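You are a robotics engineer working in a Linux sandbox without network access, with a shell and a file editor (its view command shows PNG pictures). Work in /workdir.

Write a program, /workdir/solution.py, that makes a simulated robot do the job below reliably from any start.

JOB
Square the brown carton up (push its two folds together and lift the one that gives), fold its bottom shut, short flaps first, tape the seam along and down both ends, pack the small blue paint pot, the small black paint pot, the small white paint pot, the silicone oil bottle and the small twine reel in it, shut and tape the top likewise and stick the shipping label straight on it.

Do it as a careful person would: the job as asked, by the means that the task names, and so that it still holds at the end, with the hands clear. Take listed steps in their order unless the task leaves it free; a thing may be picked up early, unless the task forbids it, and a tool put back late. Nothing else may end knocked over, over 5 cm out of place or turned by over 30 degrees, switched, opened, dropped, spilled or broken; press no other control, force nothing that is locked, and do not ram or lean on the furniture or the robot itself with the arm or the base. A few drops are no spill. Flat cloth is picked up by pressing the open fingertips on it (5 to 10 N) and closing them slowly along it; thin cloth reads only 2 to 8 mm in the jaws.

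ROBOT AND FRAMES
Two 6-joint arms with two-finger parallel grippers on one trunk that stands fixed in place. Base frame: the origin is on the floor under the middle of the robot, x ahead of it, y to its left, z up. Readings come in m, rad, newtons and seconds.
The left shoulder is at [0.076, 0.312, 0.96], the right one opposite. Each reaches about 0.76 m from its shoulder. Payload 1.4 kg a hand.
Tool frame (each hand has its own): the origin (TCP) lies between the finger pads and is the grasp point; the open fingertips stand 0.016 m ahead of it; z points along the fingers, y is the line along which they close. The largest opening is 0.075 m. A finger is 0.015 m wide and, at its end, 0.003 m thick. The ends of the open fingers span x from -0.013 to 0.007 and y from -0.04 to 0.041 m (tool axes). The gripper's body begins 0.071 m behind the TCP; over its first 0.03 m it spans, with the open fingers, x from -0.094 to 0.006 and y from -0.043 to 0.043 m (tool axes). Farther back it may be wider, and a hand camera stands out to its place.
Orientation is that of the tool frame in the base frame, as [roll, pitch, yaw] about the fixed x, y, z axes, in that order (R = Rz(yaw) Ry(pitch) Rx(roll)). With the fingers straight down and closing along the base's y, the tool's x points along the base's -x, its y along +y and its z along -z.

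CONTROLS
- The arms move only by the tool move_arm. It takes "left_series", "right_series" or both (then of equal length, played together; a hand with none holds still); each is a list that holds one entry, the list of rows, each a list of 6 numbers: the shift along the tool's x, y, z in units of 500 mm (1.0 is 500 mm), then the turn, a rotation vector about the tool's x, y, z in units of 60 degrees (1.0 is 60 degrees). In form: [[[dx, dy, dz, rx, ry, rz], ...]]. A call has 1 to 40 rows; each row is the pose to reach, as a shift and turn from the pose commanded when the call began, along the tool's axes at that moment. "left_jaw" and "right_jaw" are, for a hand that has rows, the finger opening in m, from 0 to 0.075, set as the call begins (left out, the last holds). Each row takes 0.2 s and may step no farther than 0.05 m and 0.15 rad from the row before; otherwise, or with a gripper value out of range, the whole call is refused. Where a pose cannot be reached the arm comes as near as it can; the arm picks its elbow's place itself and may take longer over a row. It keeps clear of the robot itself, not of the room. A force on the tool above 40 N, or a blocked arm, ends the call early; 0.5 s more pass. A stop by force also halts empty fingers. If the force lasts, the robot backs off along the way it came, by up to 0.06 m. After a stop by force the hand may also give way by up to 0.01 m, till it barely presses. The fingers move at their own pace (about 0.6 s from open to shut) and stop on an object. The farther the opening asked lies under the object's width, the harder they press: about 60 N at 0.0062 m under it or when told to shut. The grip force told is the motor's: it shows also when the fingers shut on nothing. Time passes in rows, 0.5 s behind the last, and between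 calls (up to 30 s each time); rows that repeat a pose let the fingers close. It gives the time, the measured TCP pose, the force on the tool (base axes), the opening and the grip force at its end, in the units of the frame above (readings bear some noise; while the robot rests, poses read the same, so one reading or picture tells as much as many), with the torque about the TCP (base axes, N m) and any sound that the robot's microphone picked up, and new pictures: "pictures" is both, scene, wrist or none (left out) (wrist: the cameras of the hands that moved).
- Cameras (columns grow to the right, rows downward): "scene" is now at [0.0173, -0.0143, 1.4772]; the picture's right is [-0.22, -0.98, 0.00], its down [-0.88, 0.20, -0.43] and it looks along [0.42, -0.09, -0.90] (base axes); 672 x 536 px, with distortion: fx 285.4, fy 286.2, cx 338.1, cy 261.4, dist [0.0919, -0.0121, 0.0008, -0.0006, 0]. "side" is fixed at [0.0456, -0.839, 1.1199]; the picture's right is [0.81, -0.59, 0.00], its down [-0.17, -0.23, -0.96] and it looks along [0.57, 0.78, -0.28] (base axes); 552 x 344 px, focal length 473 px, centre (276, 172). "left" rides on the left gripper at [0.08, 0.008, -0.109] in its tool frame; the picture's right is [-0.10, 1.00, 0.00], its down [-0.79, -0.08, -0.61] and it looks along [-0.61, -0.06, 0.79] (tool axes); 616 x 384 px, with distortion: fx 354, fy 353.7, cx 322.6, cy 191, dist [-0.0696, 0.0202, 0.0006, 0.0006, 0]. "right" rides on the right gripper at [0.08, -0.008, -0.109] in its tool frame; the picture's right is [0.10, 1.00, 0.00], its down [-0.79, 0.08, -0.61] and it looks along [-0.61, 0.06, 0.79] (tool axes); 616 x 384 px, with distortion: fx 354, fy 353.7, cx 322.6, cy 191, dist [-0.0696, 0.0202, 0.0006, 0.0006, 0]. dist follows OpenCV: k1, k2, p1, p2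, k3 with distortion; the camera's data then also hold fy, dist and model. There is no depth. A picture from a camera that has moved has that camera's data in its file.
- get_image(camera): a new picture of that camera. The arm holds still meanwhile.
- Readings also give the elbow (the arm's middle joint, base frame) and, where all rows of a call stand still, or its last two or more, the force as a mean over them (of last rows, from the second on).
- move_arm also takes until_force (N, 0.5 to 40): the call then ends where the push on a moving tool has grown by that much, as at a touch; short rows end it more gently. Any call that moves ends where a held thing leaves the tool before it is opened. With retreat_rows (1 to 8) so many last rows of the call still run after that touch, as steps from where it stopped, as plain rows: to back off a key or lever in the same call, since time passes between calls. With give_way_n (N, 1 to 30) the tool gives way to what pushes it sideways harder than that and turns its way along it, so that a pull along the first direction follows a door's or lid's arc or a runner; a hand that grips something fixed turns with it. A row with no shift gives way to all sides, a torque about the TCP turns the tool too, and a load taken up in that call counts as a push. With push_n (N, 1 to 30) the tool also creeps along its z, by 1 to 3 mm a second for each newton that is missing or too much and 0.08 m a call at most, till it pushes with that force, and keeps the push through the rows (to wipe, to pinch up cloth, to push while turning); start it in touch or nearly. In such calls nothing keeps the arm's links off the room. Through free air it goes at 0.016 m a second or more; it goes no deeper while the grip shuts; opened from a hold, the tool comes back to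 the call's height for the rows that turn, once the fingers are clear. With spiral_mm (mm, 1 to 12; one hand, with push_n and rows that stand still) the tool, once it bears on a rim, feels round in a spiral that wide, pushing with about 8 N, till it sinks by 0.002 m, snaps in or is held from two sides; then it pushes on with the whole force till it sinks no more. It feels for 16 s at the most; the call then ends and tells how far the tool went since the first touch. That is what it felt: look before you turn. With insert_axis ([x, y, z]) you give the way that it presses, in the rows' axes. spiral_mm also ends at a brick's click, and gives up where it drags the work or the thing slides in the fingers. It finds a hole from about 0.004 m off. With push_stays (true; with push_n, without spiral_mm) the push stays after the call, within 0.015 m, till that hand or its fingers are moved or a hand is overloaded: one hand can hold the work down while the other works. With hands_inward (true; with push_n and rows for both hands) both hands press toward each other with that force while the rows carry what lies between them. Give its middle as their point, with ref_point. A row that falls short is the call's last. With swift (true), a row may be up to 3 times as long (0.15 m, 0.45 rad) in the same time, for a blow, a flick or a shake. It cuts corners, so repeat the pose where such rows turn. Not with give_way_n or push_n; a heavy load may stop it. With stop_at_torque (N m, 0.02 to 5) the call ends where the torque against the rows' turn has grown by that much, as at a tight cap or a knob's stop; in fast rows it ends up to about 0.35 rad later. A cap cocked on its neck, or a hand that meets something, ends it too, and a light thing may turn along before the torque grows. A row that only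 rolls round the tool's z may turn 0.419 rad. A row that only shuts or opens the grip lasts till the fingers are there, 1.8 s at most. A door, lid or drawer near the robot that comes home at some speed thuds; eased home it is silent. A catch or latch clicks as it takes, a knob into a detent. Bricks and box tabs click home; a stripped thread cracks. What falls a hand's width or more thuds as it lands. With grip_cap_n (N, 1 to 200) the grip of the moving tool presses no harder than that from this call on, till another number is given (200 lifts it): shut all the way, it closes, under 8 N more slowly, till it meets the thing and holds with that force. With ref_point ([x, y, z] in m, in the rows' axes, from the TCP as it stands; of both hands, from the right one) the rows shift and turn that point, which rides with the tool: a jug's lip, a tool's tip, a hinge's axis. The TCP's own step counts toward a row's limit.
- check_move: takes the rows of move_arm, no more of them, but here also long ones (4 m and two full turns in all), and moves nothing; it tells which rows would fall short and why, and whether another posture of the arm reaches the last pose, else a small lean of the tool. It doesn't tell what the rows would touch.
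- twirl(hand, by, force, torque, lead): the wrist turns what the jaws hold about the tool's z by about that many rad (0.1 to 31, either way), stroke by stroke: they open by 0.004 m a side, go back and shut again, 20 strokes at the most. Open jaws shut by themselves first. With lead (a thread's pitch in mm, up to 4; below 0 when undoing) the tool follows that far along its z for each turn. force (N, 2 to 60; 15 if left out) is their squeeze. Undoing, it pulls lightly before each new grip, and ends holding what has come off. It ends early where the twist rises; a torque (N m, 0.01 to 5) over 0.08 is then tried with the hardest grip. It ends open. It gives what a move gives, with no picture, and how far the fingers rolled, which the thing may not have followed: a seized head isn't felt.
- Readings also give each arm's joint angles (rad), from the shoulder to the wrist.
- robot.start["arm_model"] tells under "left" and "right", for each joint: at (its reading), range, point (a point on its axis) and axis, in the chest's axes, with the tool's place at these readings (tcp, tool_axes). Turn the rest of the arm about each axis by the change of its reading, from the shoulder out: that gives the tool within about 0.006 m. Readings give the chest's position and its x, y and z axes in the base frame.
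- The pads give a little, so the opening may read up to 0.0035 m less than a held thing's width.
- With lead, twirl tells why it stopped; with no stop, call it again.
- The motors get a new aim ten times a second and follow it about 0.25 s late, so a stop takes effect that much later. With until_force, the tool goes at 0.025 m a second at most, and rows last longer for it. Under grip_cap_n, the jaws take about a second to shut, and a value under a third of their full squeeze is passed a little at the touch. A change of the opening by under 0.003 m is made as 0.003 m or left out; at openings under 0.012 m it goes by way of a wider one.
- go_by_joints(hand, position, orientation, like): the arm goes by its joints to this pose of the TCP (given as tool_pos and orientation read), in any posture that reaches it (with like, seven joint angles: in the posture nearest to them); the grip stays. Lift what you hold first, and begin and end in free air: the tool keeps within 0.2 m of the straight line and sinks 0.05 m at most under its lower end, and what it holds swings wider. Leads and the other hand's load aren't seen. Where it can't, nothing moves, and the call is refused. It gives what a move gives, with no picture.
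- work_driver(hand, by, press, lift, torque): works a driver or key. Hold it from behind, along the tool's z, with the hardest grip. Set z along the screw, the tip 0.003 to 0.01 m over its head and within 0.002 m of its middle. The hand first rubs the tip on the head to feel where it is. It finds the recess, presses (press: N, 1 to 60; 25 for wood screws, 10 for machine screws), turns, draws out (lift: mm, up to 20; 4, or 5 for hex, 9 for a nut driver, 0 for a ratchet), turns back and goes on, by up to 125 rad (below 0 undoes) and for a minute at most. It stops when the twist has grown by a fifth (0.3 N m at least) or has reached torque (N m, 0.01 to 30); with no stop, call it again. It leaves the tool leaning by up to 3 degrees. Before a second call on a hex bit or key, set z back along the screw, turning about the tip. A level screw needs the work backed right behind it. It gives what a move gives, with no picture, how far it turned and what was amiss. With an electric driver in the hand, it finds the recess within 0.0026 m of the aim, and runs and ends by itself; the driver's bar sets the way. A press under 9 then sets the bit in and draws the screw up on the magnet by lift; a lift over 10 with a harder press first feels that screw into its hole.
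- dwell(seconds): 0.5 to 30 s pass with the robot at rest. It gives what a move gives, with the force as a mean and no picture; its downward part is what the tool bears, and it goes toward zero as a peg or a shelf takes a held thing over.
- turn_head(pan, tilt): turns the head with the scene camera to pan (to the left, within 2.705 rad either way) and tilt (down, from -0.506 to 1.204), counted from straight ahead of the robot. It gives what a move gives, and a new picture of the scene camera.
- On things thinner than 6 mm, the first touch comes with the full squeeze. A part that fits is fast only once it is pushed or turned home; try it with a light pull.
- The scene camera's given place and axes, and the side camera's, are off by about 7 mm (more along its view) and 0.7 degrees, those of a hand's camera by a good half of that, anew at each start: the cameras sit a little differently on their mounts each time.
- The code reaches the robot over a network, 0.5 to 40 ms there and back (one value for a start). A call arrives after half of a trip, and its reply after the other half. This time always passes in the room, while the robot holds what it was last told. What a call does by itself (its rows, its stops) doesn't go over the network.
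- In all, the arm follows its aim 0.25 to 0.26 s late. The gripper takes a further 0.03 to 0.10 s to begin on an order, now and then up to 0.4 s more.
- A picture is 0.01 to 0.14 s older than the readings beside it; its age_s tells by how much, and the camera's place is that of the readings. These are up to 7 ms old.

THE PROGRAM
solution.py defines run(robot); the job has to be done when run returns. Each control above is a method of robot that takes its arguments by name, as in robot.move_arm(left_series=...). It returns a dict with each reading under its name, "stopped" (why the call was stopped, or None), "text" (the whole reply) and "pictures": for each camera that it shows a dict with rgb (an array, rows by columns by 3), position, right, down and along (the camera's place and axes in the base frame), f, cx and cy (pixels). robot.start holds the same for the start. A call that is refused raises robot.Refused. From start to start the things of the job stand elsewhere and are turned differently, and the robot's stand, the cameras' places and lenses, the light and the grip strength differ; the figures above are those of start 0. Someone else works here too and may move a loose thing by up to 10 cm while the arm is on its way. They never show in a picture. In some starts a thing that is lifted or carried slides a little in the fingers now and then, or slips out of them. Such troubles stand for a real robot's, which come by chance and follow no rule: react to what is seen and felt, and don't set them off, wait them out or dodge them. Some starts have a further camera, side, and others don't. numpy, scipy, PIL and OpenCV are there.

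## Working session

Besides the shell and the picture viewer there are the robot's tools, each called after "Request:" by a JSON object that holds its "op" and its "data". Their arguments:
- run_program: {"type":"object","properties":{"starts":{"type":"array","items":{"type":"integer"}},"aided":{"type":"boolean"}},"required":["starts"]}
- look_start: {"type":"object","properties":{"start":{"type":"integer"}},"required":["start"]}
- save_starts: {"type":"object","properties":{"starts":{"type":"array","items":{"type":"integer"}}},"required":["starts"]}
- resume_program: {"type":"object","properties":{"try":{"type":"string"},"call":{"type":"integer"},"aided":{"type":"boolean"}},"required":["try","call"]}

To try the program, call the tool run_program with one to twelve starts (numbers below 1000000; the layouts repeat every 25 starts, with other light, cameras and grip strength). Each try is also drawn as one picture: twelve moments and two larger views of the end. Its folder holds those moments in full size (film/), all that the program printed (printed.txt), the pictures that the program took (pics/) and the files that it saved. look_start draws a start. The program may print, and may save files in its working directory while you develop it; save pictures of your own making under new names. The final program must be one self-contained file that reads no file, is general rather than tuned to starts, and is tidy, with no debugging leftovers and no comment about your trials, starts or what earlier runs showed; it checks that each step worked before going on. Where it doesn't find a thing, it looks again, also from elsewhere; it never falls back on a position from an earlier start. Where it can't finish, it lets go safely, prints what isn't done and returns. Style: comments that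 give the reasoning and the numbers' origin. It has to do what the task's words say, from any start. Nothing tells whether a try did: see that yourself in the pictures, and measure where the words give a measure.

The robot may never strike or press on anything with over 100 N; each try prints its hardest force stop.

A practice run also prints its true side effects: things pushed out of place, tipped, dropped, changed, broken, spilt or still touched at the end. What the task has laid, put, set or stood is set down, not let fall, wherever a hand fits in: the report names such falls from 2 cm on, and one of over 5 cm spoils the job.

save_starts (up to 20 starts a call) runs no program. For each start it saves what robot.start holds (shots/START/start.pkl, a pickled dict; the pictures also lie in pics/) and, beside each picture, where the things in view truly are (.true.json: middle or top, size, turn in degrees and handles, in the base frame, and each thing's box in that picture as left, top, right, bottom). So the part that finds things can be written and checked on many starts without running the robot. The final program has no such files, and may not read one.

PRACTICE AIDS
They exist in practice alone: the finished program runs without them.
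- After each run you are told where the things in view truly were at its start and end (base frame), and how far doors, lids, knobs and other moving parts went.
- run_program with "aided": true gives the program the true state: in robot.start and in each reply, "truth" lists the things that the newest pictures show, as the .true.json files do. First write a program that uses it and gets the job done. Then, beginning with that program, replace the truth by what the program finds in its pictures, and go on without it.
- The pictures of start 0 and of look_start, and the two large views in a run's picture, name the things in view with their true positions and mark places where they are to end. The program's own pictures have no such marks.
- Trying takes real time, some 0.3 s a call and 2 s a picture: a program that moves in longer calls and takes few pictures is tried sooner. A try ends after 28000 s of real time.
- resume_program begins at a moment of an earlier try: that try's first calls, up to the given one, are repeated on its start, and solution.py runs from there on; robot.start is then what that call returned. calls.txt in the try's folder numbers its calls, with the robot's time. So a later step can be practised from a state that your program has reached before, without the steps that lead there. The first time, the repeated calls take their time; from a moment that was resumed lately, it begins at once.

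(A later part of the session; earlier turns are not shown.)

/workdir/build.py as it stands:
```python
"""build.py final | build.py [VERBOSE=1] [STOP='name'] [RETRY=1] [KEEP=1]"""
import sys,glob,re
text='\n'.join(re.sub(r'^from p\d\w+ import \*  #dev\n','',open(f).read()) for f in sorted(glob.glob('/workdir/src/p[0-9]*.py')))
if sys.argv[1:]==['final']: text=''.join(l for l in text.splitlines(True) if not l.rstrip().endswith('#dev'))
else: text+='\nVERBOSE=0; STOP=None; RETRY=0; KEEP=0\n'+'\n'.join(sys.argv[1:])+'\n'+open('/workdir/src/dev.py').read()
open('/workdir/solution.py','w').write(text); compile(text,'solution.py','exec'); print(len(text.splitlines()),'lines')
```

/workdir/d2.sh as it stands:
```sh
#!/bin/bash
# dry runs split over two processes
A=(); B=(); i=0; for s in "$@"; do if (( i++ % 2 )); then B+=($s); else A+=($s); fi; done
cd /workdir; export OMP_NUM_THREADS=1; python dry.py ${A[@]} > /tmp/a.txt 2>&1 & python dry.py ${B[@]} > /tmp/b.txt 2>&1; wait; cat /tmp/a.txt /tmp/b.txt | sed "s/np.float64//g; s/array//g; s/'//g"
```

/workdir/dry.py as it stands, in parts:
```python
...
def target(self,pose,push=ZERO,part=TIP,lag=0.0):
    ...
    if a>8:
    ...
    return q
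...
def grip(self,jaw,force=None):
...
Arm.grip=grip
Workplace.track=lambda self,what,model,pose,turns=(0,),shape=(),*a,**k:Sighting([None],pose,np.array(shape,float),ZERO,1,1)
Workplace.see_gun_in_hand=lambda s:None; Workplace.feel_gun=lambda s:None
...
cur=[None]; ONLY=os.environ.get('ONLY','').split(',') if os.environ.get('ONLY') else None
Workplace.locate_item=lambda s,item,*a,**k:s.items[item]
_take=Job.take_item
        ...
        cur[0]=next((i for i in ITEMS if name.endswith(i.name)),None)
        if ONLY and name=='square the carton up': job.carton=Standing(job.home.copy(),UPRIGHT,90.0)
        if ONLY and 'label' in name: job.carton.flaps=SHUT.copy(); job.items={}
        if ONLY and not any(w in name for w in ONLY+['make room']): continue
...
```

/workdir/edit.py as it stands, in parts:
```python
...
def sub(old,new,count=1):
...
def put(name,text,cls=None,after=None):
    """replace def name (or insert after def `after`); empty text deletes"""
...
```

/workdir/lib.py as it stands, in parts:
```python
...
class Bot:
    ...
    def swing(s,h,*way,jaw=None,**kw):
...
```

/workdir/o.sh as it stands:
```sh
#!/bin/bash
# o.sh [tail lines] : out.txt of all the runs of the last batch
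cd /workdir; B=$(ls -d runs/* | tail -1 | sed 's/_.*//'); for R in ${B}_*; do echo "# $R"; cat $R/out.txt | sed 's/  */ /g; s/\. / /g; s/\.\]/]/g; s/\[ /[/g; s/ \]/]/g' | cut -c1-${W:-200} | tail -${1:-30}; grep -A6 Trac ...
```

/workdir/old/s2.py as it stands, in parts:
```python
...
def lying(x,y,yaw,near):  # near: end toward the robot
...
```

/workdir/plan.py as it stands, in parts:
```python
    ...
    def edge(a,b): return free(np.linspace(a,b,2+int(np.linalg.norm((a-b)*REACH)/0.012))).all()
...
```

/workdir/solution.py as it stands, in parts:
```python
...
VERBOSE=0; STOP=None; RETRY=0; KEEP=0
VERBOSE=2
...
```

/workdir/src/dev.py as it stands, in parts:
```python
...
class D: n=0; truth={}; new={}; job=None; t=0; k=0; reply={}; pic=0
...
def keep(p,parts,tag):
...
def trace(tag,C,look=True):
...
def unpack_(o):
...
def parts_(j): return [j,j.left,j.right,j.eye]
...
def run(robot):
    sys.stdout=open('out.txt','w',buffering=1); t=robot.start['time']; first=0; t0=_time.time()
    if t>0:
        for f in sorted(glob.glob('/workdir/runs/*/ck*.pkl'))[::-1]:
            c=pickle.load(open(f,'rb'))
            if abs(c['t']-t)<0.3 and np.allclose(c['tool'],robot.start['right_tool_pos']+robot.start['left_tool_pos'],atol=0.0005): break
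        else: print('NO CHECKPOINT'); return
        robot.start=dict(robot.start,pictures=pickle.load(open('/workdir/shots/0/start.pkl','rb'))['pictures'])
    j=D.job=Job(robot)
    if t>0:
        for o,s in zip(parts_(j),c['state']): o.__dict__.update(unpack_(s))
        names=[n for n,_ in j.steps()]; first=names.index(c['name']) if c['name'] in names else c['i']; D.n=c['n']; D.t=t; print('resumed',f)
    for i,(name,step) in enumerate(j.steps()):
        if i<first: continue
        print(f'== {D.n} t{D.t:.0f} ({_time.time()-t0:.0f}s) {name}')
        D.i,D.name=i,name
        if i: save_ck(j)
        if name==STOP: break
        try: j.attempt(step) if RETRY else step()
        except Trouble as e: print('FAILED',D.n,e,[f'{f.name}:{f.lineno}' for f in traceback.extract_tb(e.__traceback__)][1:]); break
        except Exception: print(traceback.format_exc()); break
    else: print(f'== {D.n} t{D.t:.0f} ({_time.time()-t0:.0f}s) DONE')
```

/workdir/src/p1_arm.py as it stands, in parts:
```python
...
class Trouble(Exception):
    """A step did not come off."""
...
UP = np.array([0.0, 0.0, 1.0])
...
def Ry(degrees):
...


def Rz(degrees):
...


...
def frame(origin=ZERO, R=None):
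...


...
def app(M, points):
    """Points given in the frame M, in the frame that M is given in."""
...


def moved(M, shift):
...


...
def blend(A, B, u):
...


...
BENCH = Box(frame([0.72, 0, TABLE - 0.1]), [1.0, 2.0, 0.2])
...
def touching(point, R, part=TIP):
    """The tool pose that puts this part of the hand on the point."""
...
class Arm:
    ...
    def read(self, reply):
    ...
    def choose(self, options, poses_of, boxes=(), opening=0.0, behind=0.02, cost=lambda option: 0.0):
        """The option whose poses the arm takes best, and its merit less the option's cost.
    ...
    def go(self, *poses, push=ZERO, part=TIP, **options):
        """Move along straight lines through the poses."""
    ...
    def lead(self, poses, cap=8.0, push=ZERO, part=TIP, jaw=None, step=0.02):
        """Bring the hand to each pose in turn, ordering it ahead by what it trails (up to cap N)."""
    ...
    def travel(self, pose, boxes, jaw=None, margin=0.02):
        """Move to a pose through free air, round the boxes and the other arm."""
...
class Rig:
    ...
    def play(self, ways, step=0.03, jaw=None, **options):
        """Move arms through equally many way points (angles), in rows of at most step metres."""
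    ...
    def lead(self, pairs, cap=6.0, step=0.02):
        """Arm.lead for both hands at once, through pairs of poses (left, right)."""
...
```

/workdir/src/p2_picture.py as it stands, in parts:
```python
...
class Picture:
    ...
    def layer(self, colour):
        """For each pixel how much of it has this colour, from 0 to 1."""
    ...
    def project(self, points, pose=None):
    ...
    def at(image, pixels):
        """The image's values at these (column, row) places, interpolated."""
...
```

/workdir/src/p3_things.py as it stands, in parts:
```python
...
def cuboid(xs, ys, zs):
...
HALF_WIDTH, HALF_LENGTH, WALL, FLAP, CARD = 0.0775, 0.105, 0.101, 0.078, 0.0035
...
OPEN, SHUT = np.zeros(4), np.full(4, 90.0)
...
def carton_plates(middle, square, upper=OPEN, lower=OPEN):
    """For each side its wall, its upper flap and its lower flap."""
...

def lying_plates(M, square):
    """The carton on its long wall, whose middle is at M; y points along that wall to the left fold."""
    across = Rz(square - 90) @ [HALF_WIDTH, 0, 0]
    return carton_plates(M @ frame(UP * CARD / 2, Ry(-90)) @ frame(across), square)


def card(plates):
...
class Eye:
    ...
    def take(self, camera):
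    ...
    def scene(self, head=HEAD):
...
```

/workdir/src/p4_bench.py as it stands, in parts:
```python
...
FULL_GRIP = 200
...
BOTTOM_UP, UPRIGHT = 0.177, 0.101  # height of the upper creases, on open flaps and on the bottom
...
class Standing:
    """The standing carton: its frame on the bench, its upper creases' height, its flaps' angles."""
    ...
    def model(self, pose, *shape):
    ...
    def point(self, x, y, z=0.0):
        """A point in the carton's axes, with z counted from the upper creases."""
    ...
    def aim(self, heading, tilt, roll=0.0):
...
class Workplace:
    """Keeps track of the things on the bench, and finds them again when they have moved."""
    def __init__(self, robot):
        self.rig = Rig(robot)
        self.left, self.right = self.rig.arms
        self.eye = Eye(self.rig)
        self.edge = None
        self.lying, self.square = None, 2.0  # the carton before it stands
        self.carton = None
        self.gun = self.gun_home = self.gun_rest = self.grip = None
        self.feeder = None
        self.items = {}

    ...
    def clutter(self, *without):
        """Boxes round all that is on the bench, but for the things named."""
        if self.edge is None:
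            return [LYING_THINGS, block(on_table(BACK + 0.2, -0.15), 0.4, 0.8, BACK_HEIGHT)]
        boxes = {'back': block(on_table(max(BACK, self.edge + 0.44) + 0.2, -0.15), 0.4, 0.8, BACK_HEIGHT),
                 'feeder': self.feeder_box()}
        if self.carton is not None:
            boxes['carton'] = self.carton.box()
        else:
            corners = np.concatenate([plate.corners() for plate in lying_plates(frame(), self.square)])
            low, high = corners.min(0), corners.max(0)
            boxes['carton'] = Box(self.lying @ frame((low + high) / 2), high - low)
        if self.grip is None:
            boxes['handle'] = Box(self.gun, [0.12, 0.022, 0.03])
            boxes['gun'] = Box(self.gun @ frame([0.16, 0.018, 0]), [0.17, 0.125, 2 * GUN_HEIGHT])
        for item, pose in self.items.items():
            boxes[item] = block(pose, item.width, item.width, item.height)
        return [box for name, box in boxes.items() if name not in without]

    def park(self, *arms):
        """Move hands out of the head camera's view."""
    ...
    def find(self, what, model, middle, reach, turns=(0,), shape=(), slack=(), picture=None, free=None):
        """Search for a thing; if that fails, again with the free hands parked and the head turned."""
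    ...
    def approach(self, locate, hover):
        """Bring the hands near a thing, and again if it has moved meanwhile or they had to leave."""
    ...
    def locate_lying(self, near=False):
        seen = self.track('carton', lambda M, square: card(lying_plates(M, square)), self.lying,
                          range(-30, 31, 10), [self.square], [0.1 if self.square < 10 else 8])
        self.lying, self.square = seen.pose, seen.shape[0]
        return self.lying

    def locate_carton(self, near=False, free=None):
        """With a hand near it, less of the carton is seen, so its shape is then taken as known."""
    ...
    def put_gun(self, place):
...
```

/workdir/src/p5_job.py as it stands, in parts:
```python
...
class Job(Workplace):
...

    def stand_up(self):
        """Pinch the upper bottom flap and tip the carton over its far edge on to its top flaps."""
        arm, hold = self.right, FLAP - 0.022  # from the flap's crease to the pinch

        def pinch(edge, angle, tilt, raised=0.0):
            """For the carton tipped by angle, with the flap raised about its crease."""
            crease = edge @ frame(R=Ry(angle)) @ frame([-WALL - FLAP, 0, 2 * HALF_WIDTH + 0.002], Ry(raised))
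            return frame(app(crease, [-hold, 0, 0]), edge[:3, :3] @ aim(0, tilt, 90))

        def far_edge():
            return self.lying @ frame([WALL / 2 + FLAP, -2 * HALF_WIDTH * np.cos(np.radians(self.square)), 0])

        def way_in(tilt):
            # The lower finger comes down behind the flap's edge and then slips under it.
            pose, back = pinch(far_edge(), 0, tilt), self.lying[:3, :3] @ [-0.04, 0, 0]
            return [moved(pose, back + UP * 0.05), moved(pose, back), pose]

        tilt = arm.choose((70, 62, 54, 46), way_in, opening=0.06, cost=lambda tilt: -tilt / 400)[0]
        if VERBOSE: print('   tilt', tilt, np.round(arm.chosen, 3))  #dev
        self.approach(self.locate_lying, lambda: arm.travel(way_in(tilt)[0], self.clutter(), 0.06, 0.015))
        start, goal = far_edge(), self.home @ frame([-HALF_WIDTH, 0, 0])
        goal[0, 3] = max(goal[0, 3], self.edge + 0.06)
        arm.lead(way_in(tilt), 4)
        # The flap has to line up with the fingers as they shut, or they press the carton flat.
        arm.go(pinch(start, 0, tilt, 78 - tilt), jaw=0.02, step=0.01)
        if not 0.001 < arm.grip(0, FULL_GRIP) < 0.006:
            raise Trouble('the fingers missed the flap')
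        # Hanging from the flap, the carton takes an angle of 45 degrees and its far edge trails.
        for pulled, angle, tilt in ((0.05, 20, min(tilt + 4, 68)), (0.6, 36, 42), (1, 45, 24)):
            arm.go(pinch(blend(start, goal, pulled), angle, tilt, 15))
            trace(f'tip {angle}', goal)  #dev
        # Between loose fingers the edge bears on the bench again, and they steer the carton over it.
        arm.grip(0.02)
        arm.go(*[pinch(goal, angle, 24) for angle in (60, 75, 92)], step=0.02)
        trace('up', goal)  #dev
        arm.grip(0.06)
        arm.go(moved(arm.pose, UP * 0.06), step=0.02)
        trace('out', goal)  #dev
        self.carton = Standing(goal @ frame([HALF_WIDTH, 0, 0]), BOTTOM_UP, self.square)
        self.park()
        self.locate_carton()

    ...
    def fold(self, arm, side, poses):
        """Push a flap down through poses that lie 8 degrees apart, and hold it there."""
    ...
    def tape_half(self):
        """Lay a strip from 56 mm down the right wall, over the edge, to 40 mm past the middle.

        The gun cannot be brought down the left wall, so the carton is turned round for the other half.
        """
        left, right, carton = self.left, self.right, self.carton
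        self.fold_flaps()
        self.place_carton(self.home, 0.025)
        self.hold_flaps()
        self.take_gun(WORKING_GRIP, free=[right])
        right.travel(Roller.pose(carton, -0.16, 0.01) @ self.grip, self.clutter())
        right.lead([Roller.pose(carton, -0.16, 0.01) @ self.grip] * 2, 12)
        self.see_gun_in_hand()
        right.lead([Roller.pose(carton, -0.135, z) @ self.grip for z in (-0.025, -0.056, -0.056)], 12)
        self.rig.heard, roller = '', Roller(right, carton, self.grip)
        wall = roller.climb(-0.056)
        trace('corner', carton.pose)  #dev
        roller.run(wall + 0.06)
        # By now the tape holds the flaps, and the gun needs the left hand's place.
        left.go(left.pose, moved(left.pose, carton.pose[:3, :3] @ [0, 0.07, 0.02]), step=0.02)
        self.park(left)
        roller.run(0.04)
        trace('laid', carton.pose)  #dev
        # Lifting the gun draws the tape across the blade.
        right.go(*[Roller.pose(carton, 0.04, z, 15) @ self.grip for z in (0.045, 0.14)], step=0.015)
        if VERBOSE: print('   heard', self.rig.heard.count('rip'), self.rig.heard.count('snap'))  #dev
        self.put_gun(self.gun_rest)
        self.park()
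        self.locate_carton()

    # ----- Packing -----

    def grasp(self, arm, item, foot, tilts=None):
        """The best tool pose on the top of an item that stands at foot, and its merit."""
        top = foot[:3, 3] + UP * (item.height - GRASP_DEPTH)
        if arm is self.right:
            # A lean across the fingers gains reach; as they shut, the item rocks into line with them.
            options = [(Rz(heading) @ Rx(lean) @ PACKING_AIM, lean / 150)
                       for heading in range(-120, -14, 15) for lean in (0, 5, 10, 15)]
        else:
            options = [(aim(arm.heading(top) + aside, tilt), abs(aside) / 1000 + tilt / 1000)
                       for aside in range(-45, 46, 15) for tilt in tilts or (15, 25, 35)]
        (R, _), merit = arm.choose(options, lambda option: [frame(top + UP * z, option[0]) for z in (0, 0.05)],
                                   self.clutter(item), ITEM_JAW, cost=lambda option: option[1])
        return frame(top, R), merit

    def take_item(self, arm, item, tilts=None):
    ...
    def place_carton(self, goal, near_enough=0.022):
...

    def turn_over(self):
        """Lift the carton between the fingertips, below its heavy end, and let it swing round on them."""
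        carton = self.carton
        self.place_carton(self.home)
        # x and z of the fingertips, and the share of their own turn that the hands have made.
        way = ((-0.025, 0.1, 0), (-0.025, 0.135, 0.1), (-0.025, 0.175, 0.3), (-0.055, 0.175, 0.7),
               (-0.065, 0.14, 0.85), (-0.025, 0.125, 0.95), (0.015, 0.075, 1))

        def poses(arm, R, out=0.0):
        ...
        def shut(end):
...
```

View /workdir/v/m.png

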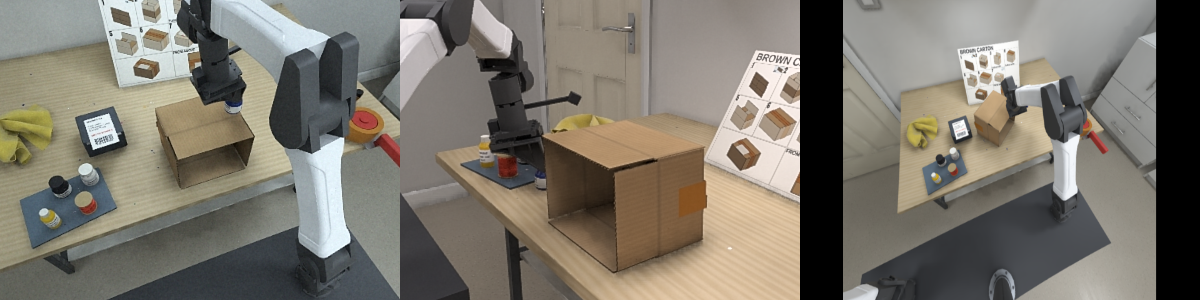

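```bash
cd /workdir && W=300 ./o.sh 200 | sed -n '/flip 6/,/485 see blue/p' | cut -c1-220; python - <<'E'
import cv2,glob,numpy as np
R='runs/085_start0/'
def P(cam): return sorted(glob.glob(R+f'pics/*{cam}.png'),key=lambda s:int(s.split('/')[-1].split('_')[0]))
print([p.split('/')[-1][:3] for p in P('scene')[-9:]],[p.split('/')[-1][:3] for p in P('side')[-6:]])
S=P('scene'); D=P('side')
I=[cv2.imread(S[-6])[100:400,150:550],cv2.imread(D[-4])[30:330,50:450],cv2.imread(S[-5])[100:400,150:550]]
cv2.imwrite('v/m.png',np.hstack(I))
E
```

```text
 467 flip 6 l [48 118 104] o0 F[-2 9 0] r [18 -102 157] o0 F[-8 -11 17] bb=90 fb=90 lb=93 rb=95 lw=88 c[0.483 -0.236 0.742] t1
 471 SURE carton [0.445 -0.217] -3 [91 0 1 -1 4] 0.57 0.75 1.7 e lw=88
 471 see carton [0.433 -0.205] -12 [92 -1 2 -5 3] 0.96 0.86 0.6 e lw=88
== 471 t678 (304s) pack the blue paint pot
 ck 471
 472 see carton [0.433 -0.205] -12 [93 -2 2 -5 3] 0.96 0.85 0.6 e lw=88
 473 see carton [0.433 -0.205] -12 [92 -2 3 -5 3] 0.94 0.85 0.7 e lw=88
 476 see carton [0.433 -0.205] -12 [92 -2 3 -5 3] 0.93 0.84 0.7 e [-7 17] fb=90 lw=88
 480 wrung l [26 113 85] o0 F[1 5 1] r [16 -115 76] o0 F[-2 -5 -0] bb=90 rb=95 rt=2 lw=88 c[0.522 -0.234 0.747] t2 aint pot [60 476 36] t0 y87 aint pot [75 321 36] t0 y-77
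 484 see carton [0.47 -0.221] 2 [91 0 -4 -4 7] 0.94 0.86 0.7 e lw=88
 485 see blue paint pot [0.473 0.269] 0 1.00 0.88 1.5 e [-14 15] 0 
['518', '519', '522', '530', '531', '532', '533', '551', '562'] ['511', '513', '526', '541', '547', '559']
```

View /workdir/v/m.png

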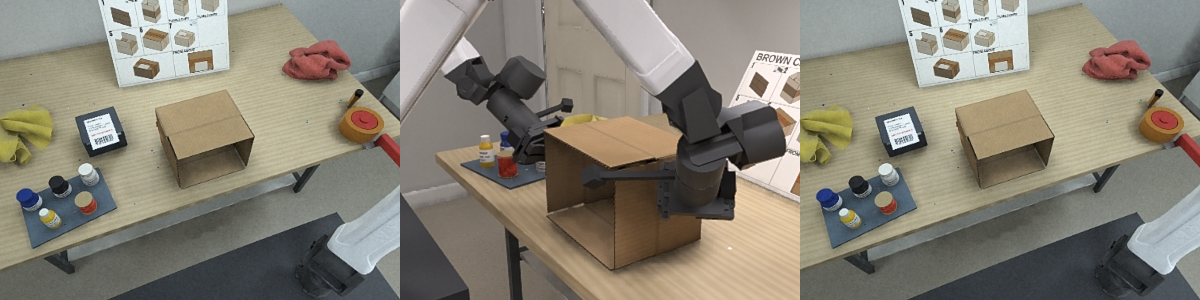

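```bash
cd /workdir && W=300 ./o.sh 200 | grep "flip" | sed 's/bb=.*lw=..//' ; python - <<'E'
import cv2,glob,numpy as np
R='runs/085_start0/'
def P(cam): return sorted(glob.glob(R+f'pics/*{cam}.png'),key=lambda s:int(s.split('/')[-1].split('_')[0]))
D=P('side')[-11:-4]
I=[cv2.resize(cv2.imread(d)[40:310,100:420],None,fx=0.8,fy=0.8) for d in D]; I.append(I[0]*0)
cv2.imwrite('v/m.png',np.vstack([np.hstack(I[:4]),np.hstack(I[4:])]))
E
```

```text
 flip [0.149 0.029] [0.266 0.063]
 455 flip 0 l [-17 115 108] o0 F[0 7 1] r [-30 -115 98] o0 F[-2 -8 -0] 
 457 flip 1 l [-14 119 127] o0 F[0 8 -1] r [-31 -111 129] o0 F[-1 -8 -2] 
 459 flip 2 l [-15 122 160] o0 F[0 7 -2] r [-28 -110 170] o0 F[0 -7 -1]  c[0.321 -0.215 0.84] t76
 461 flip 3 l [-46 118 163] o0 F[0 7 0] r [-55 -109 177] o0 F[-2 -5 0]  c[0.402 -0.237 0.757] t17
 463 flip 4 l [-47 120 148] o0 F[-2 10 -0] r [-63 -108 155] o0 F[-3 -7 4]  c[0.429 -0.238 0.744] t2
 465 flip 5 l [-1 122 141] o0 F[-2 10 -0] r [-24 -108 156] o0 F[-6 -9 7]  c[0.456 -0.242 0.742] t0
 467 flip 6 l [48 118 104] o0 F[-2 9 0] r [18 -102 157] o0 F[-8 -11 17]  c[0.483 -0.236 0.742] t1
```

View /workdir/v/m.png

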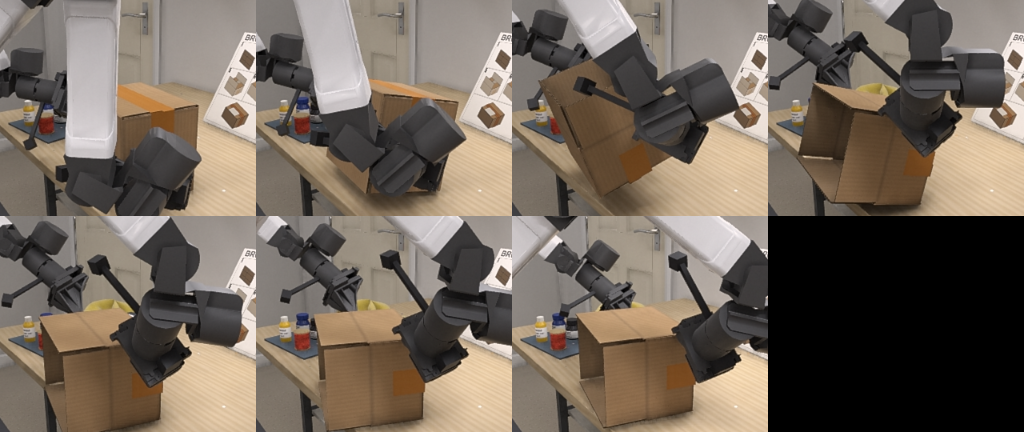

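```bash
cd /workdir && cat > /tmp/e.py <<'E'
from edit import *
put('lying_plates','''
def lying_plates(M, square, far_flaps=OPEN):
    """The carton on its long wall, whose middle is at M; y points along that wall to the left fold."""
    across = Rz(square - 90) @ [HALF_WIDTH, 0, 0]
    return carton_plates(M @ frame(UP * CARD / 2, Ry(-90)) @ frame(across), square, OPEN, far_flaps)
''')
sub("        self.lying, self.square = None, 2.0  # the carton before it stands\n","        self.lying, self.square, self.far_flaps = None, 2.0, OPEN  # the carton while it does not stand\n")
sub("lying_plates(frame(), self.square)])","lying_plates(frame(), self.square, self.far_flaps)])")
sub("""lambda M, square: card(lying_plates(M, square)), self.lying,
                          range""","""lambda M, square: card(lying_plates(M, square, self.far_flaps)),
                          self.lying, range""")
put('tape_on_end','''
    def look_at_end(self):
        """A picture of the standing carton's right end and top, from the right hand's camera."""
        arm, carton = self.right, self.carton
        poses = [touching(carton.point(0, -0.23, z), carton.aim(heading, tilt))
                 for z in (0.0, 0.03) for heading in (75, 60) for tilt in (15, 25)]
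        arm.travel(arm.choose(poses, lambda pose: [pose], self.clutter())[0], self.clutter(), 0.075)
        picture = self.eye.take('right')
        self.park(arm)
        return picture

    def tape_on_end(self, picture):
        """Places (x, z from the bench) in a 4 mm grid on the right end wall that show tape."""
        grid = cuboid(np.arange(-0.1, 0.1, 0.004), [-HALF_LENGTH - CARD / 2], np.arange(0, self.carton.rim - 0.004, 0.004))
        taped = grid[picture.at(picture.layer('tape'), picture.project(app(self.carton.pose, grid))) > 0.5]
        keep(picture, self.carton.model(self.carton.pose, 90, *self.carton.flaps), 'end'); print('   end', len(taped), *((taped.min(0), taped.max(0), np.median(taped, axis=0)) if len(taped) else ()))  #dev
        return taped[:, ::2]

    def see_which_way_up(self):
        """With its bottom taped it has one outline whichever way up it is; the tape on its end tells."""
        if self.carton is None:
            self.carton = Standing(self.lying @ frame([-FLAP / 2, 0, 0]), UPRIGHT, 90.0)
        self.carton = Standing(self.carton.pose, BOTTOM_UP, 90.0)
        self.carton.flaps = SHUT.copy()
        self.park()
        pose = self.find('carton', self.carton.model, self.carton.pose, (0.15, 0.15), range(-30, 31, 15),
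                         [90, *SHUT], [3] * 5).pose
        self.carton.pose = pose
        taped = self.tape_on_end(self.look_at_end())
        if len(taped) < 30:
            raise Trouble("no tape is seen on the carton's end")
        x, z = np.median(taped, axis=0)
        if z < 0.05:
            self.carton = Standing(pose, UPRIGHT, 90.0)
        elif z < 0.11 and x > 0:
            self.carton, self.lying, self.square = None, pose @ frame([FLAP / 2, 0, 0]), 90.0
        elif z < 0.11:
            raise Trouble('the carton lies with its opening away from the hands')
''','Workplace',after='locate_item')

put('stand_up','''
    def stand_up(self):
        """Pinch the upper one of the near flaps and tip the lying carton over its far edge."""
        arm, hold = self.right, FLAP - 0.022  # from the flap's crease to the pinch
        taped = self.far_flaps.any()
        beyond = CARD if taped else FLAP

        def pinch(edge, angle, tilt, raised=0.0):
            """For the carton tipped by angle, with the flap raised about its crease."""
            crease = edge @ frame(R=Ry(angle)) @ frame([-WALL - beyond, 0, 2 * HALF_WIDTH + 0.002], Ry(raised))
            return frame(app(crease, [-hold, 0, 0]), edge[:3, :3] @ aim(0, tilt, 90))

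        def far_edge():
            return self.lying @ frame([WALL / 2 + beyond, -2 * HALF_WIDTH * np.cos(np.radians(self.square)), 0])

        def way_in(tilt):
            # The lower finger comes down behind the flap's edge and then slips under it.
            pose, back = pinch(far_edge(), 0, tilt), self.lying[:3, :3] @ [-0.04, 0, 0]
            return [moved(pose, back + UP * 0.05), moved(pose, back), pose]

        tilt = arm.choose((70, 62, 54, 46), way_in, opening=0.06, cost=lambda tilt: -tilt / 400)[0]
        if VERBOSE: print('   tilt', tilt, np.round(arm.chosen, 3))  #dev
        self.approach(self.locate_lying, lambda: arm.travel(way_in(tilt)[0], self.clutter(), 0.06, 0.015))
        start, goal = far_edge(), self.home @ frame([-HALF_WIDTH, 0, 0])
        goal[0, 3] = max(goal[0, 3], self.edge + (0.025 if taped else 0.06))
        arm.lead(way_in(tilt), 4)
        # The flap has to line up with the fingers as they shut, or they press the carton flat.
        arm.go(pinch(start, 0, tilt, 78 - tilt), jaw=0.02, step=0.01)
        if not 0.001 < arm.grip(0, FULL_GRIP) < 0.006:
            raise Trouble('the fingers missed the flap')
        # Up to 45 degrees, or 36 with its far end shut, it hangs from the flap and its far edge trails.
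        for pulled, share, tilt in ((0.05, 0.45, min(tilt + 4, 68)), (0.6, 0.8, 42), (1, 1, 24)):
            arm.go(pinch(blend(start, goal, pulled), share * (36 if taped else 45), tilt, 15))
            trace(f'tip {share}', goal)  #dev
        # Between loose fingers the edge bears on the bench again, and they steer the carton over it.
        arm.grip(0.02)
        arm.go(*[pinch(goal, angle, 24) for angle in (48, 60, 75, 92)], step=0.02)
        trace('up', goal)  #dev
        arm.grip(0.06)
        arm.go(moved(arm.pose, UP * 0.06), step=0.02)
        trace('out', goal)  #dev
        self.carton = Standing(goal @ frame([HALF_WIDTH, 0, 0]), UPRIGHT if taped else BOTTOM_UP, self.square)
        self.park()
        self.locate_carton()
''','Job')
put('turn_over','''
    def lay_down(self):
        """Lift the carton between the fingertips, before its middle, so that it swings on to its side."""
        carton = self.carton
        self.place_carton(self.home)
        # x and z of the fingertips, and the share of their own turn that the hands have made. They
        # begin level with its centre of mass, which lies 115 mm up.
        way = (-0.025, 0.11, 0), (-0.02, 0.15, 0.2), (0, 0.175, 0.5), (0.015, 0.175, 0.7), (0.015, 0.11, 1)

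        def poses(arm, R, out=0.0):
            turn = 70 if arm is self.right else 50
            return [touching(app(carton.pose, [x, -arm.side * (HALF_LENGTH + 0.004 + out), z]),
                             carton.pose[:3, :3] @ Ry(turn * share) @ R) for x, z, share in way]

        def lean(arm, headings, roll):
            # At these headings the hands and their cameras stay out of the carton's swing.
            return arm.choose([Ry(pitch) @ aim(heading, 90, roll) for heading in headings for pitch in (12, 18, 6, 24)],
                              lambda R: poses(arm, R) + poses(arm, R, 0.035)[:1], [BENCH, *self.clutter('carton')])[0]

        leans = {self.left: lean(self.left, [-45], -30), self.right: lean(self.right, [40, 36, 32], 90)}
        print('   flip', np.round(self.left.chosen, 3), np.round(self.right.chosen, 3))  #dev

        def hover():
            for arm in self.rig.arms:
                arm.travel(poses(arm, leans[arm], 0.035)[0], self.clutter(), 0)

        self.approach(self.locate_carton, hover)
        self.rig.lead([[poses(arm, leans[arm], out)[0] for arm in self.rig.arms] for out in (0.035, 0.015)])
        # 8 N of squeeze hold the carton's 1.2 N and still let it turn.
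        targets = {arm: [arm.target(pose, 8 * arm.side * carton.pose[:3, 1] + 0.6 * UP)
                         for pose in poses(arm, leans[arm])] for arm in self.rig.arms}
        for k in range(len(way)):
            self.rig.play({arm: [targets[arm][k]] for arm in self.rig.arms}, 0.013)
            trace(f'flip {k}', carton.pose)  #dev
        self.rig.play({arm: [arm.target(moved(poses(arm, leans[arm], out)[-1], UP * up))
                             for out, up in ((0, 0), (0.035, 0), (0.035, 0.03))] for arm in self.rig.arms}, 0.015)

    def turn_over(self):
        self.far_flaps = SHUT
        if self.carton is not None and self.carton.rim == BOTTOM_UP:
            self.lay_down()
            self.see_which_way_up()
        if self.carton is None:
            self.stand_up()
            self.see_which_way_up()
        if self.carton is None or self.carton.rim != UPRIGHT:
            raise Trouble('the carton has not come upright')
''','Job')
sub('''        self.put_gun(self.gun_rest)
        self.park()
        self.locate_carton()
''','''        self.put_gun(self.gun_rest)
        self.park()
        self.locate_carton()
        self.check_tape()

    def check_tape(self):
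        carton, picture = self.carton, self.look_at_end()
        taped = self.tape_on_end(picture)
        # The strip is 48 mm wide: 12 grid places, so 60 of them are 20 mm of its length.
        if (taped[:, 1] > carton.rim - 0.06).sum() < 60:
            raise Trouble('the tape does not run down the end')
        seam = app(carton.pose, cuboid((-0.006, 0.006), np.arange(-0.095, 0.01, 0.005), [carton.rim + CARD]))
        for each in (picture, self.eye.scene()):
            # Where the tape mirrors a lamp it shows neither its own colour nor the card's.
            covered = each.at(np.maximum(each.layer('tape'), 1 - each.layer('card')), each.project(seam)).mean()
            print('   covered', round(covered, 2))  #dev
            if covered > 0.75:
                return
        raise Trouble('the tape does not cover the seam')
''')
sub("    for o,s in zip(parts_(j),c['state']): o.__dict__.update(unpack_(s))\n        names","    for o,s in zip(parts_(j),c['state']): o.__dict__.update(unpack_(s))\n        names") if 0 else 0
E
python /tmp/e.py && python build.py VERBOSE=2 && python - <<'E'
s=open('/workdir/dry.py').read()
s=s.replace("Workplace.locate_item=","""def which(self):
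    if self.carton.rim==BOTTOM_UP: self.park(); self.look_at_end(); self.lying=self.carton.pose@frame([0.03,0,0]); self.carton=None; self.square=90.0
    else: self.look_at_end()
Workplace.see_which_way_up=which; Job.check_tape=lambda s:s.look_at_end()
Workplace.locate_item=""")
s=s.replace("job.carton=Standing(job.home.copy(),UPRIGHT,90.0)\n","job.carton=Standing(job.home.copy(),UPRIGHT if 'over' not in ONLY else BOTTOM_UP,90.0); job.carton.flaps+=90*('over' in ONLY)\n")
open('/workdir/dry.py','w').write(s)
E
ONLY=over ./d2.sh 0 17 19 8 | grep -v "^ *grasp\|^ *ck" | cut -c1-250
```

```text
2236 lines
# 0   rest [ 0.28 -0.75] 15 flat [ 0.46 -0.18] 0 ((-75, 42, -90), ([1.039, 0.023])) ((62, 45, 90), ([0.439, 0.022])) home [ 0.46  -0.225]
   flip [0.193 0.039] [0.159 0.073]
   tilt 46 [0.226 0.051]
    {}
# 19   rest [ 0.22 -0.77] 0 flat [ 0.49  -0.285] 0 ((-45, 42, 90), ([0.586, 0.018])) ((44, 38, 90), ([0.153, 0.015])) home [ 0.46  -0.293]
   flip [0.612 0.01 ] [0.164 0.077]
   tilt 54 [0.128 0.027]
    {lay_down:2110 room: -13}
# 17   rest [ 0.32 -0.77] 5 flat [ 0.49  -0.255] -10 ((-60, 42, -90), ([0.529, 0.018])) ((62, 45, 90), ([0.398, 0.016])) home [ 0.474 -0.225]
   flip [0.223 0.039] [0.175 0.074]
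   tilt 54 [0.131 0.035]
    {}
# 8   rest [ 0.22 -0.77] 20 flat [ 0.49 -0.18] 0 ((-75, 42, -90), ([0.905, 0.029])) ((62, 45, 90), ([0.362, 0.052])) home [ 0.46  -0.225]
   flip [0.193 0.039] [0.159 0.073]
   tilt 46 [0.226 0.051]
    {}
```

Request:
{"op": "resume_program", "data": {"try": "085_start0", "call": 446, "aided": true}}

```text
start 0: the program ran to its end; ended at 723 s after 52 calls; force stops 0; side effects: pk carton front top is still touched; picture: runs/086_start0/film.png
truly, at the start (base frame, m): brown carton middle [0.503, -0.131, 0.742], turned -96.0 degrees; small blue paint pot middle [0.487, 0.254, 0.776], turned -89.0 degrees; brown carton inside top [0.459, -0.126, 0.821], turned -96.0 degrees; small black paint pot middle [0.499, 0.177, 0.776], turned -81.0 degrees; small white paint pot middle [0.512, 0.1, 0.776], turned -73.0 degrees; silicone oil bottle middle [0.413, 0.209, 0.783], turned -81.0 degrees; small twine reel middle [0.428, 0.12, 0.772], turned 99.0 degrees; shipping label middle [0.621, 0.033, 0.815], turned -87.0 degrees; brown carton left bottom flap middle [0.42, -0.095, 0.748], turned to 0.0 degrees (shut 90.0, open 0.0); brown carton front bottom flap middle [0.414, -0.122, 0.742], turned to 0.0 degrees (shut 90.0, open 0.0); brown carton back bottom flap middle [0.397, -0.276, 0.751], turned to 0.0 degrees (shut 90.0, open 0.0); brown carton left wall middle [0.506, -0.104, 0.748], turned to 2.0 degrees (shut 90.0, open 0.0); brown carton right bottom flap middle [0.398, -0.303, 0.744], turned to -0.0 degrees (shut 90.0, open 0.0); brown carton back wall middle [0.487, -0.285, 0.751], turned to 178.0 degrees (shut 90.0, open 0.0); brown carton right wall middle [0.484, -0.313, 0.744], turned to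 2.0 degrees (shut 90.0, open 0.0); brown carton left top flap middle [0.592, -0.113, 0.748], turned to 0.0 degrees (shut 90.0, open 0.0)
truly, at the end (base frame, m): brown carton middle [0.236, -0.239, 0.722], turned 90.0 degrees; small blue paint pot middle [0.487, 0.254, 0.776], turned -89.0 degrees; brown carton inside top [0.326, -0.239, 0.735], turned 90.0 degrees; small black paint pot middle [0.499, 0.177, 0.776], turned -81.0 degrees; small white paint pot middle [0.512, 0.1, 0.776], turned -73.0 degrees; silicone oil bottle middle [0.413, 0.209, 0.783], turned -81.0 degrees; small twine reel middle [0.428, 0.12, 0.772], turned 99.0 degrees; shipping label middle [0.621, 0.033, 0.815], turned -87.0 degrees; brown carton left top flap middle [0.247, -0.342, 0.839], turned to 0.0 degrees (shut 90.0, open 0.0); red tape gun middle [0.368, -0.744, 0.769], turned -1.0 degrees; brown carton left wall middle [0.299, -0.342, 0.771], turned to 87.5 degrees (shut 90.0, open 0.0); brown carton back top flap middle [0.311, -0.232, 0.892], turned to -6.1 degrees (shut 90.0, open 0.0); brown carton front top flap middle [0.183, -0.239, 0.795], turned to 3.2 degrees (shut 90.0, open 0.0); brown carton left bottom flap middle [0.325, -0.303, 0.734], turned to 93.1 degrees (shut 90.0, open 0.0); brown carton back wall middle [0.362, -0.232, 0.818], turned to 92.5 degrees (shut 90.0, open 0.0)
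truly, parts that move: brown carton left bottom flap turns from 90 (shut) to 0 (open) degrees: 0 at the start, 0 to 93.4 on the way, 93.1 at the end; brown carton front bottom flap turns from 90 (shut) to 0 (open) degrees: 0 at the start, 0 to 90.4 on the way, 90.3 at the end; brown carton back bottom flap turns from 90 (shut) to 0 (open) degrees: 0 at the start, 0 to 90.4 on the way, 90.3 at the end; brown carton left wall turns from 90 (shut) to 0 (open) degrees: 2 at the start, 2 to 87.6 on the way, 87.5 at the end; brown carton right bottom flap turns from 90 (shut) to 0 (open) degrees: -0 at the start, -0 to 94.9 on the way, 94.1 at the end; brown carton back wall turns from 90 (shut) to 0 (open) degrees: 178 at the start, 92.4 to 178 on the way, 92.5 at the end; brown carton right wall turns from 90 (shut) to 0 (open) degrees: 2 at the start, 2 to 87.5 on the way, 87.5 at the end; brown carton left top flap turns from 90 (shut) to 0 (open) degrees: 0 at the start, 0 to 0.1 on the way, 0 at the end
```

```bash
cd /workdir && cat > f.sh <<'E'
#!/bin/bash
# filtered tail
W=${W:-260} ./o.sh 2000 | grep -v "see carton.* e $\|see carton.* e [a-z]\|see tape gun\|^ ck\|${X:-zzzz}" | sed 's/bb=[89]. *//; s/fb=[89]. *//; s/lb=9. *//; s/rb=9. *//; s/lw=[89]. *//; s/np.float64//g' | tail -${1:-60}
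E
chmod +x f.sh; X="see .* pot\|see oil\|see twine" ./f.sh 70
```

```text
# runs/086_start0
resumed /workdir/runs/085_start0/ck0446.pkl
== 446 t643 (0s) turn the carton over
 flip [0.181 0.039] [0.266 0.073]
 451 see carton [0.462 -0.226] -2 [90 90 90 88 90] 0.94 0.83 0.7 e [-1 11] 
 455 flip 0 l [-16 116 116] o0 F[0 8 2] r [-30 -115 109] o0 F[-2 -7 0] 
 457 flip 1 l [-8 120 139] o0 F[2 9 -3] r [-25 -110 146] o0 F[-2 -8 0] 
 459 flip 2 l [11 122 158] o0 F[-0 8 -3] r [-3 -109 171] o0 F[-1 -9 -0] c[0.368 -0.222 0.82] t59
 461 flip 3 l [33 117 197] o0 F[-0 10 -1] r [12 -113 172] o0 F[-3 -7 -1] c[0.524 -0.226 0.802] t13
 463 flip 4 l [41 115 136] o0 F[1 10 1] r [14 -115 113] o0 F[-4 -9 0] c[0.508 -0.246 0.742] t0
 end 195 [0.04 -0.107 0.052] [0.096 -0.107 0.1] [0.068 -0.107 0.076]
 tilt 54 [0.143 0.032]
 471 see carton [0.508 -0.231] -7 [91] 0.99 0.87 0.8 e [-0 15] 1 
 473 see carton [0.508 -0.231] -7 [91] 0.96 0.56 0.9 e [0 15] 1 
 480 tip 0.45 r [84 -2 200] o3 F[-1 -1 1] bt=-9 c[0.495 -0.239 0.758] t19
 482 tip 0.8 r [37 -8 214] o4 F[1 2 1] bt=-11 c[0.408 -0.244 0.768] t32
 484 tip 1 r [-25 -5 202] o3 F[-0 0 -2] bt=-8 c[0.263 -0.249 0.783] t59
 487 up r [164 -9 130] o20 F[-2 0 -0] bt=-6 c[0.236 -0.239 0.722] t53
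 490 out r [164 -11 169] o60 F[-1 -1 -0] bt=-6 c[0.236 -0.239 0.722] t53
 493 UNSURE carton [0.46 -0.223] 2 [90 0 0 0 0] 0.02 -0.06 10.0 e [192 12] bt=-6 ft=3 
 493 UNSURE carton [0.318 -0.223] -6 [96 -1 0 0 2] 0.22 0.35 5.7 e [50 13] bt=-6 ft=3 
 494 UNSURE carton [0.32 -0.224] 3 [87 1 0 0 0] 0.20 0.34 2.2 e [52 12] bt=-6 ft=3 
 496 UNSURE carton [0.317 -0.229] 0 [88 -2 0 0 -2] 0.20 0.36 3.2 e [49 6] bt=-6 ft=3 
 498 UNSURE carton [0.321 -0.234] -42 [91 0 -1 0 1] 0.30 0.33 2.6 e [53 1] bt=-6 ft=3 
FAILED 498 the carton is not to be seen ['turn_over:2121', 'stand_up:1628', 'locate_carton:1218', 'track:1193', 'find:1182']
```

```bash
cd /workdir && cat > /tmp/e.py <<'E'
from edit import *
sub("self.edge + (0.025 if taped else 0.06))","self.edge + 0.07)")
sub('''        # Up to 45 degrees, or 36 with its far end shut, it hangs from the flap and its far edge trails.
        for pulled, share, tilt in ((0.05, 0.45, min(tilt + 4, 68)), (0.6, 0.8, 42), (1, 1, 24)):
            arm.go(pinch(blend(start, goal, pulled), share * (36 if taped else 45), tilt, 15))
            trace(f'tip {share}', goal)  #dev
''','''        # The far edge trails behind up to the angle at which the carton balances on it: 59 degrees,
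        # or 38 with that end shut. Listed are the share of the pull, that angle and the hand's tilt.
        for pulled, angle, tilt in ((0.05, 18, min(tilt + 4, 68)),
                                    *(((1, 24, 54), (1, 36, 44)) if taped else ((0.6, 36, 42), (1, 45, 24)))):
            arm.go(pinch(blend(start, goal, pulled), angle, tilt, 12 if taped else 15))
            trace(f'tip {angle}', goal)  #dev
''')
sub("arm.go(*[pinch(goal, angle, 24) for angle in (48, 60, 75, 92)], step=0.02)","arm.go(*[pinch(goal, angle, min(tilt, max(84 - angle, 24))) for angle in (48, 60, 75, 92)], step=0.02)")
E
python /tmp/e.py && python build.py VERBOSE=2 && ONLY=over ./d2.sh 0 8 | grep -v "^ *grasp\|^ *ck" | cut -c1-250
```

```text
2238 lines
# 0   rest [ 0.28 -0.75] 15 flat [ 0.46 -0.18] 0 ((-75, 42, -90), ([1.039, 0.023])) ((62, 45, 90), ([0.439, 0.022])) home [ 0.46  -0.225]
   flip [0.193 0.039] [0.159 0.073]
   tilt 46 [0.226 0.051]
    {}
# 8   rest [ 0.22 -0.77] 20 flat [ 0.49 -0.18] 0 ((-75, 42, -90), ([0.905, 0.029])) ((62, 45, 90), ([0.362, 0.052])) home [ 0.46  -0.225]
   flip [0.193 0.039] [0.159 0.073]
   tilt 46 [0.226 0.051]
    {}
```

Request:
{"op": "resume_program", "data": {"try": "085_start0", "call": 446, "aided": true}}

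```text
start 0: the program ran to its end; ended at 927 s after 198 calls; force stops 0; side effects: none; picture: runs/087_start0/film.png
truly, at the start (base frame, m): brown carton middle [0.503, -0.131, 0.742], turned -96.0 degrees; small blue paint pot middle [0.487, 0.254, 0.776], turned -89.0 degrees; brown carton inside top [0.459, -0.126, 0.821], turned -96.0 degrees; small black paint pot middle [0.499, 0.177, 0.776], turned -81.0 degrees; small white paint pot middle [0.512, 0.1, 0.776], turned -73.0 degrees; silicone oil bottle middle [0.413, 0.209, 0.783], turned -81.0 degrees; small twine reel middle [0.428, 0.12, 0.772], turned 99.0 degrees; shipping label middle [0.621, 0.033, 0.815], turned -87.0 degrees; brown carton left bottom flap middle [0.42, -0.095, 0.748], turned to 0.0 degrees (shut 90.0, open 0.0); brown carton front bottom flap middle [0.414, -0.122, 0.742], turned to 0.0 degrees (shut 90.0, open 0.0); brown carton back bottom flap middle [0.397, -0.276, 0.751], turned to 0.0 degrees (shut 90.0, open 0.0); brown carton left wall middle [0.506, -0.104, 0.748], turned to 2.0 degrees (shut 90.0, open 0.0); brown carton right bottom flap middle [0.398, -0.303, 0.744], turned to -0.0 degrees (shut 90.0, open 0.0); brown carton back wall middle [0.487, -0.285, 0.751], turned to 178.0 degrees (shut 90.0, open 0.0); brown carton right wall middle [0.484, -0.313, 0.744], turned to 2.0 degrees (shut 90.0, open 0.0); brown carton left top flap middle [0.592, -0.113, 0.748], turned to 0.0 degrees (shut 90.0, open 0.0)
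truly, at the end (base frame, m): brown carton middle [0.406, -0.255, 0.792], turned 92.0 degrees; small blue paint pot middle [0.531, -0.319, 0.777], turned -162.0 degrees; small white paint pot middle [0.526, -0.25, 0.774], turned -165.0 degrees; silicone oil bottle middle [0.412, 0.215, 0.783], turned -79.0 degrees; small twine reel middle [0.428, 0.12, 0.772], turned 99.0 degrees; shipping label middle [0.621, 0.033, 0.815], turned -87.0 degrees; order board middle [0.458, 0.17, 0.743], turned -81.0 degrees; label feeder middle [0.647, 0.035, 0.777], turned -87.0 degrees; yellow towel middle [0.735, 0.286, 0.762], its own corners [[0.679, 0.33, 0.741], [0.641, 0.246, 0.768], [0.667, 0.219, 0.741], [0.875, 0.224, 0.743]], 28% lying open; red tape gun middle [0.368, -0.744, 0.769], turned -1.0 degrees; brown carton right wall middle [0.48, -0.142, 0.792], turned to 87.5 degrees (shut 90.0, open 0.0); brown carton right top flap middle [0.48, -0.142, 0.879], turned to 0.3 degrees (shut 90.0, open 0.0); brown carton left top flap middle [0.489, -0.355, 0.879], turned to 0.1 degrees (shut 90.0, open 0.0); brown carton right bottom flap middle [0.483, -0.181, 0.747], turned to 92.5 degrees (shut 90.0, open 0.0); brown carton front top flap middle [0.406, -0.255, 0.882], turned to 0.8 degrees (shut 90.0, open 0.0); brown carton left wall middle [0.489, -0.355, 0.792], turned to 87.5 degrees (shut 90.0, open 0.0)
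truly, parts that move: brown carton left bottom flap turns from 90 (shut) to 0 (open) degrees: 0 at the start, 0 to 93.3 on the way, 89.9 at the end; brown carton front bottom flap turns from 90 (shut) to 0 (open) degrees: 0 at the start, 0 to 90.3 on the way, 90.2 at the end; brown carton back bottom flap turns from 90 (shut) to 0 (open) degrees: 0 at the start, 0 to 90.4 on the way, 90.2 at the end; brown carton left wall turns from 90 (shut) to 0 (open) degrees: 2 at the start, 2 to 87.5 on the way, 87.5 at the end; brown carton right bottom flap turns from 90 (shut) to 0 (open) degrees: -0 at the start, -0 to 94.7 on the way, 92.5 at the end; brown carton back wall turns from 90 (shut) to 0 (open) degrees: 178 at the start, 92.5 to 178 on the way, 92.5 at the end; brown carton right wall turns from 90 (shut) to 0 (open) degrees: 2 at the start, 2 to 87.5 on the way, 87.5 at the end; brown carton left top flap turns from 90 (shut) to 0 (open) degrees: 0 at the start, 0 to 0.1 on the way, 0.1 at the end
```

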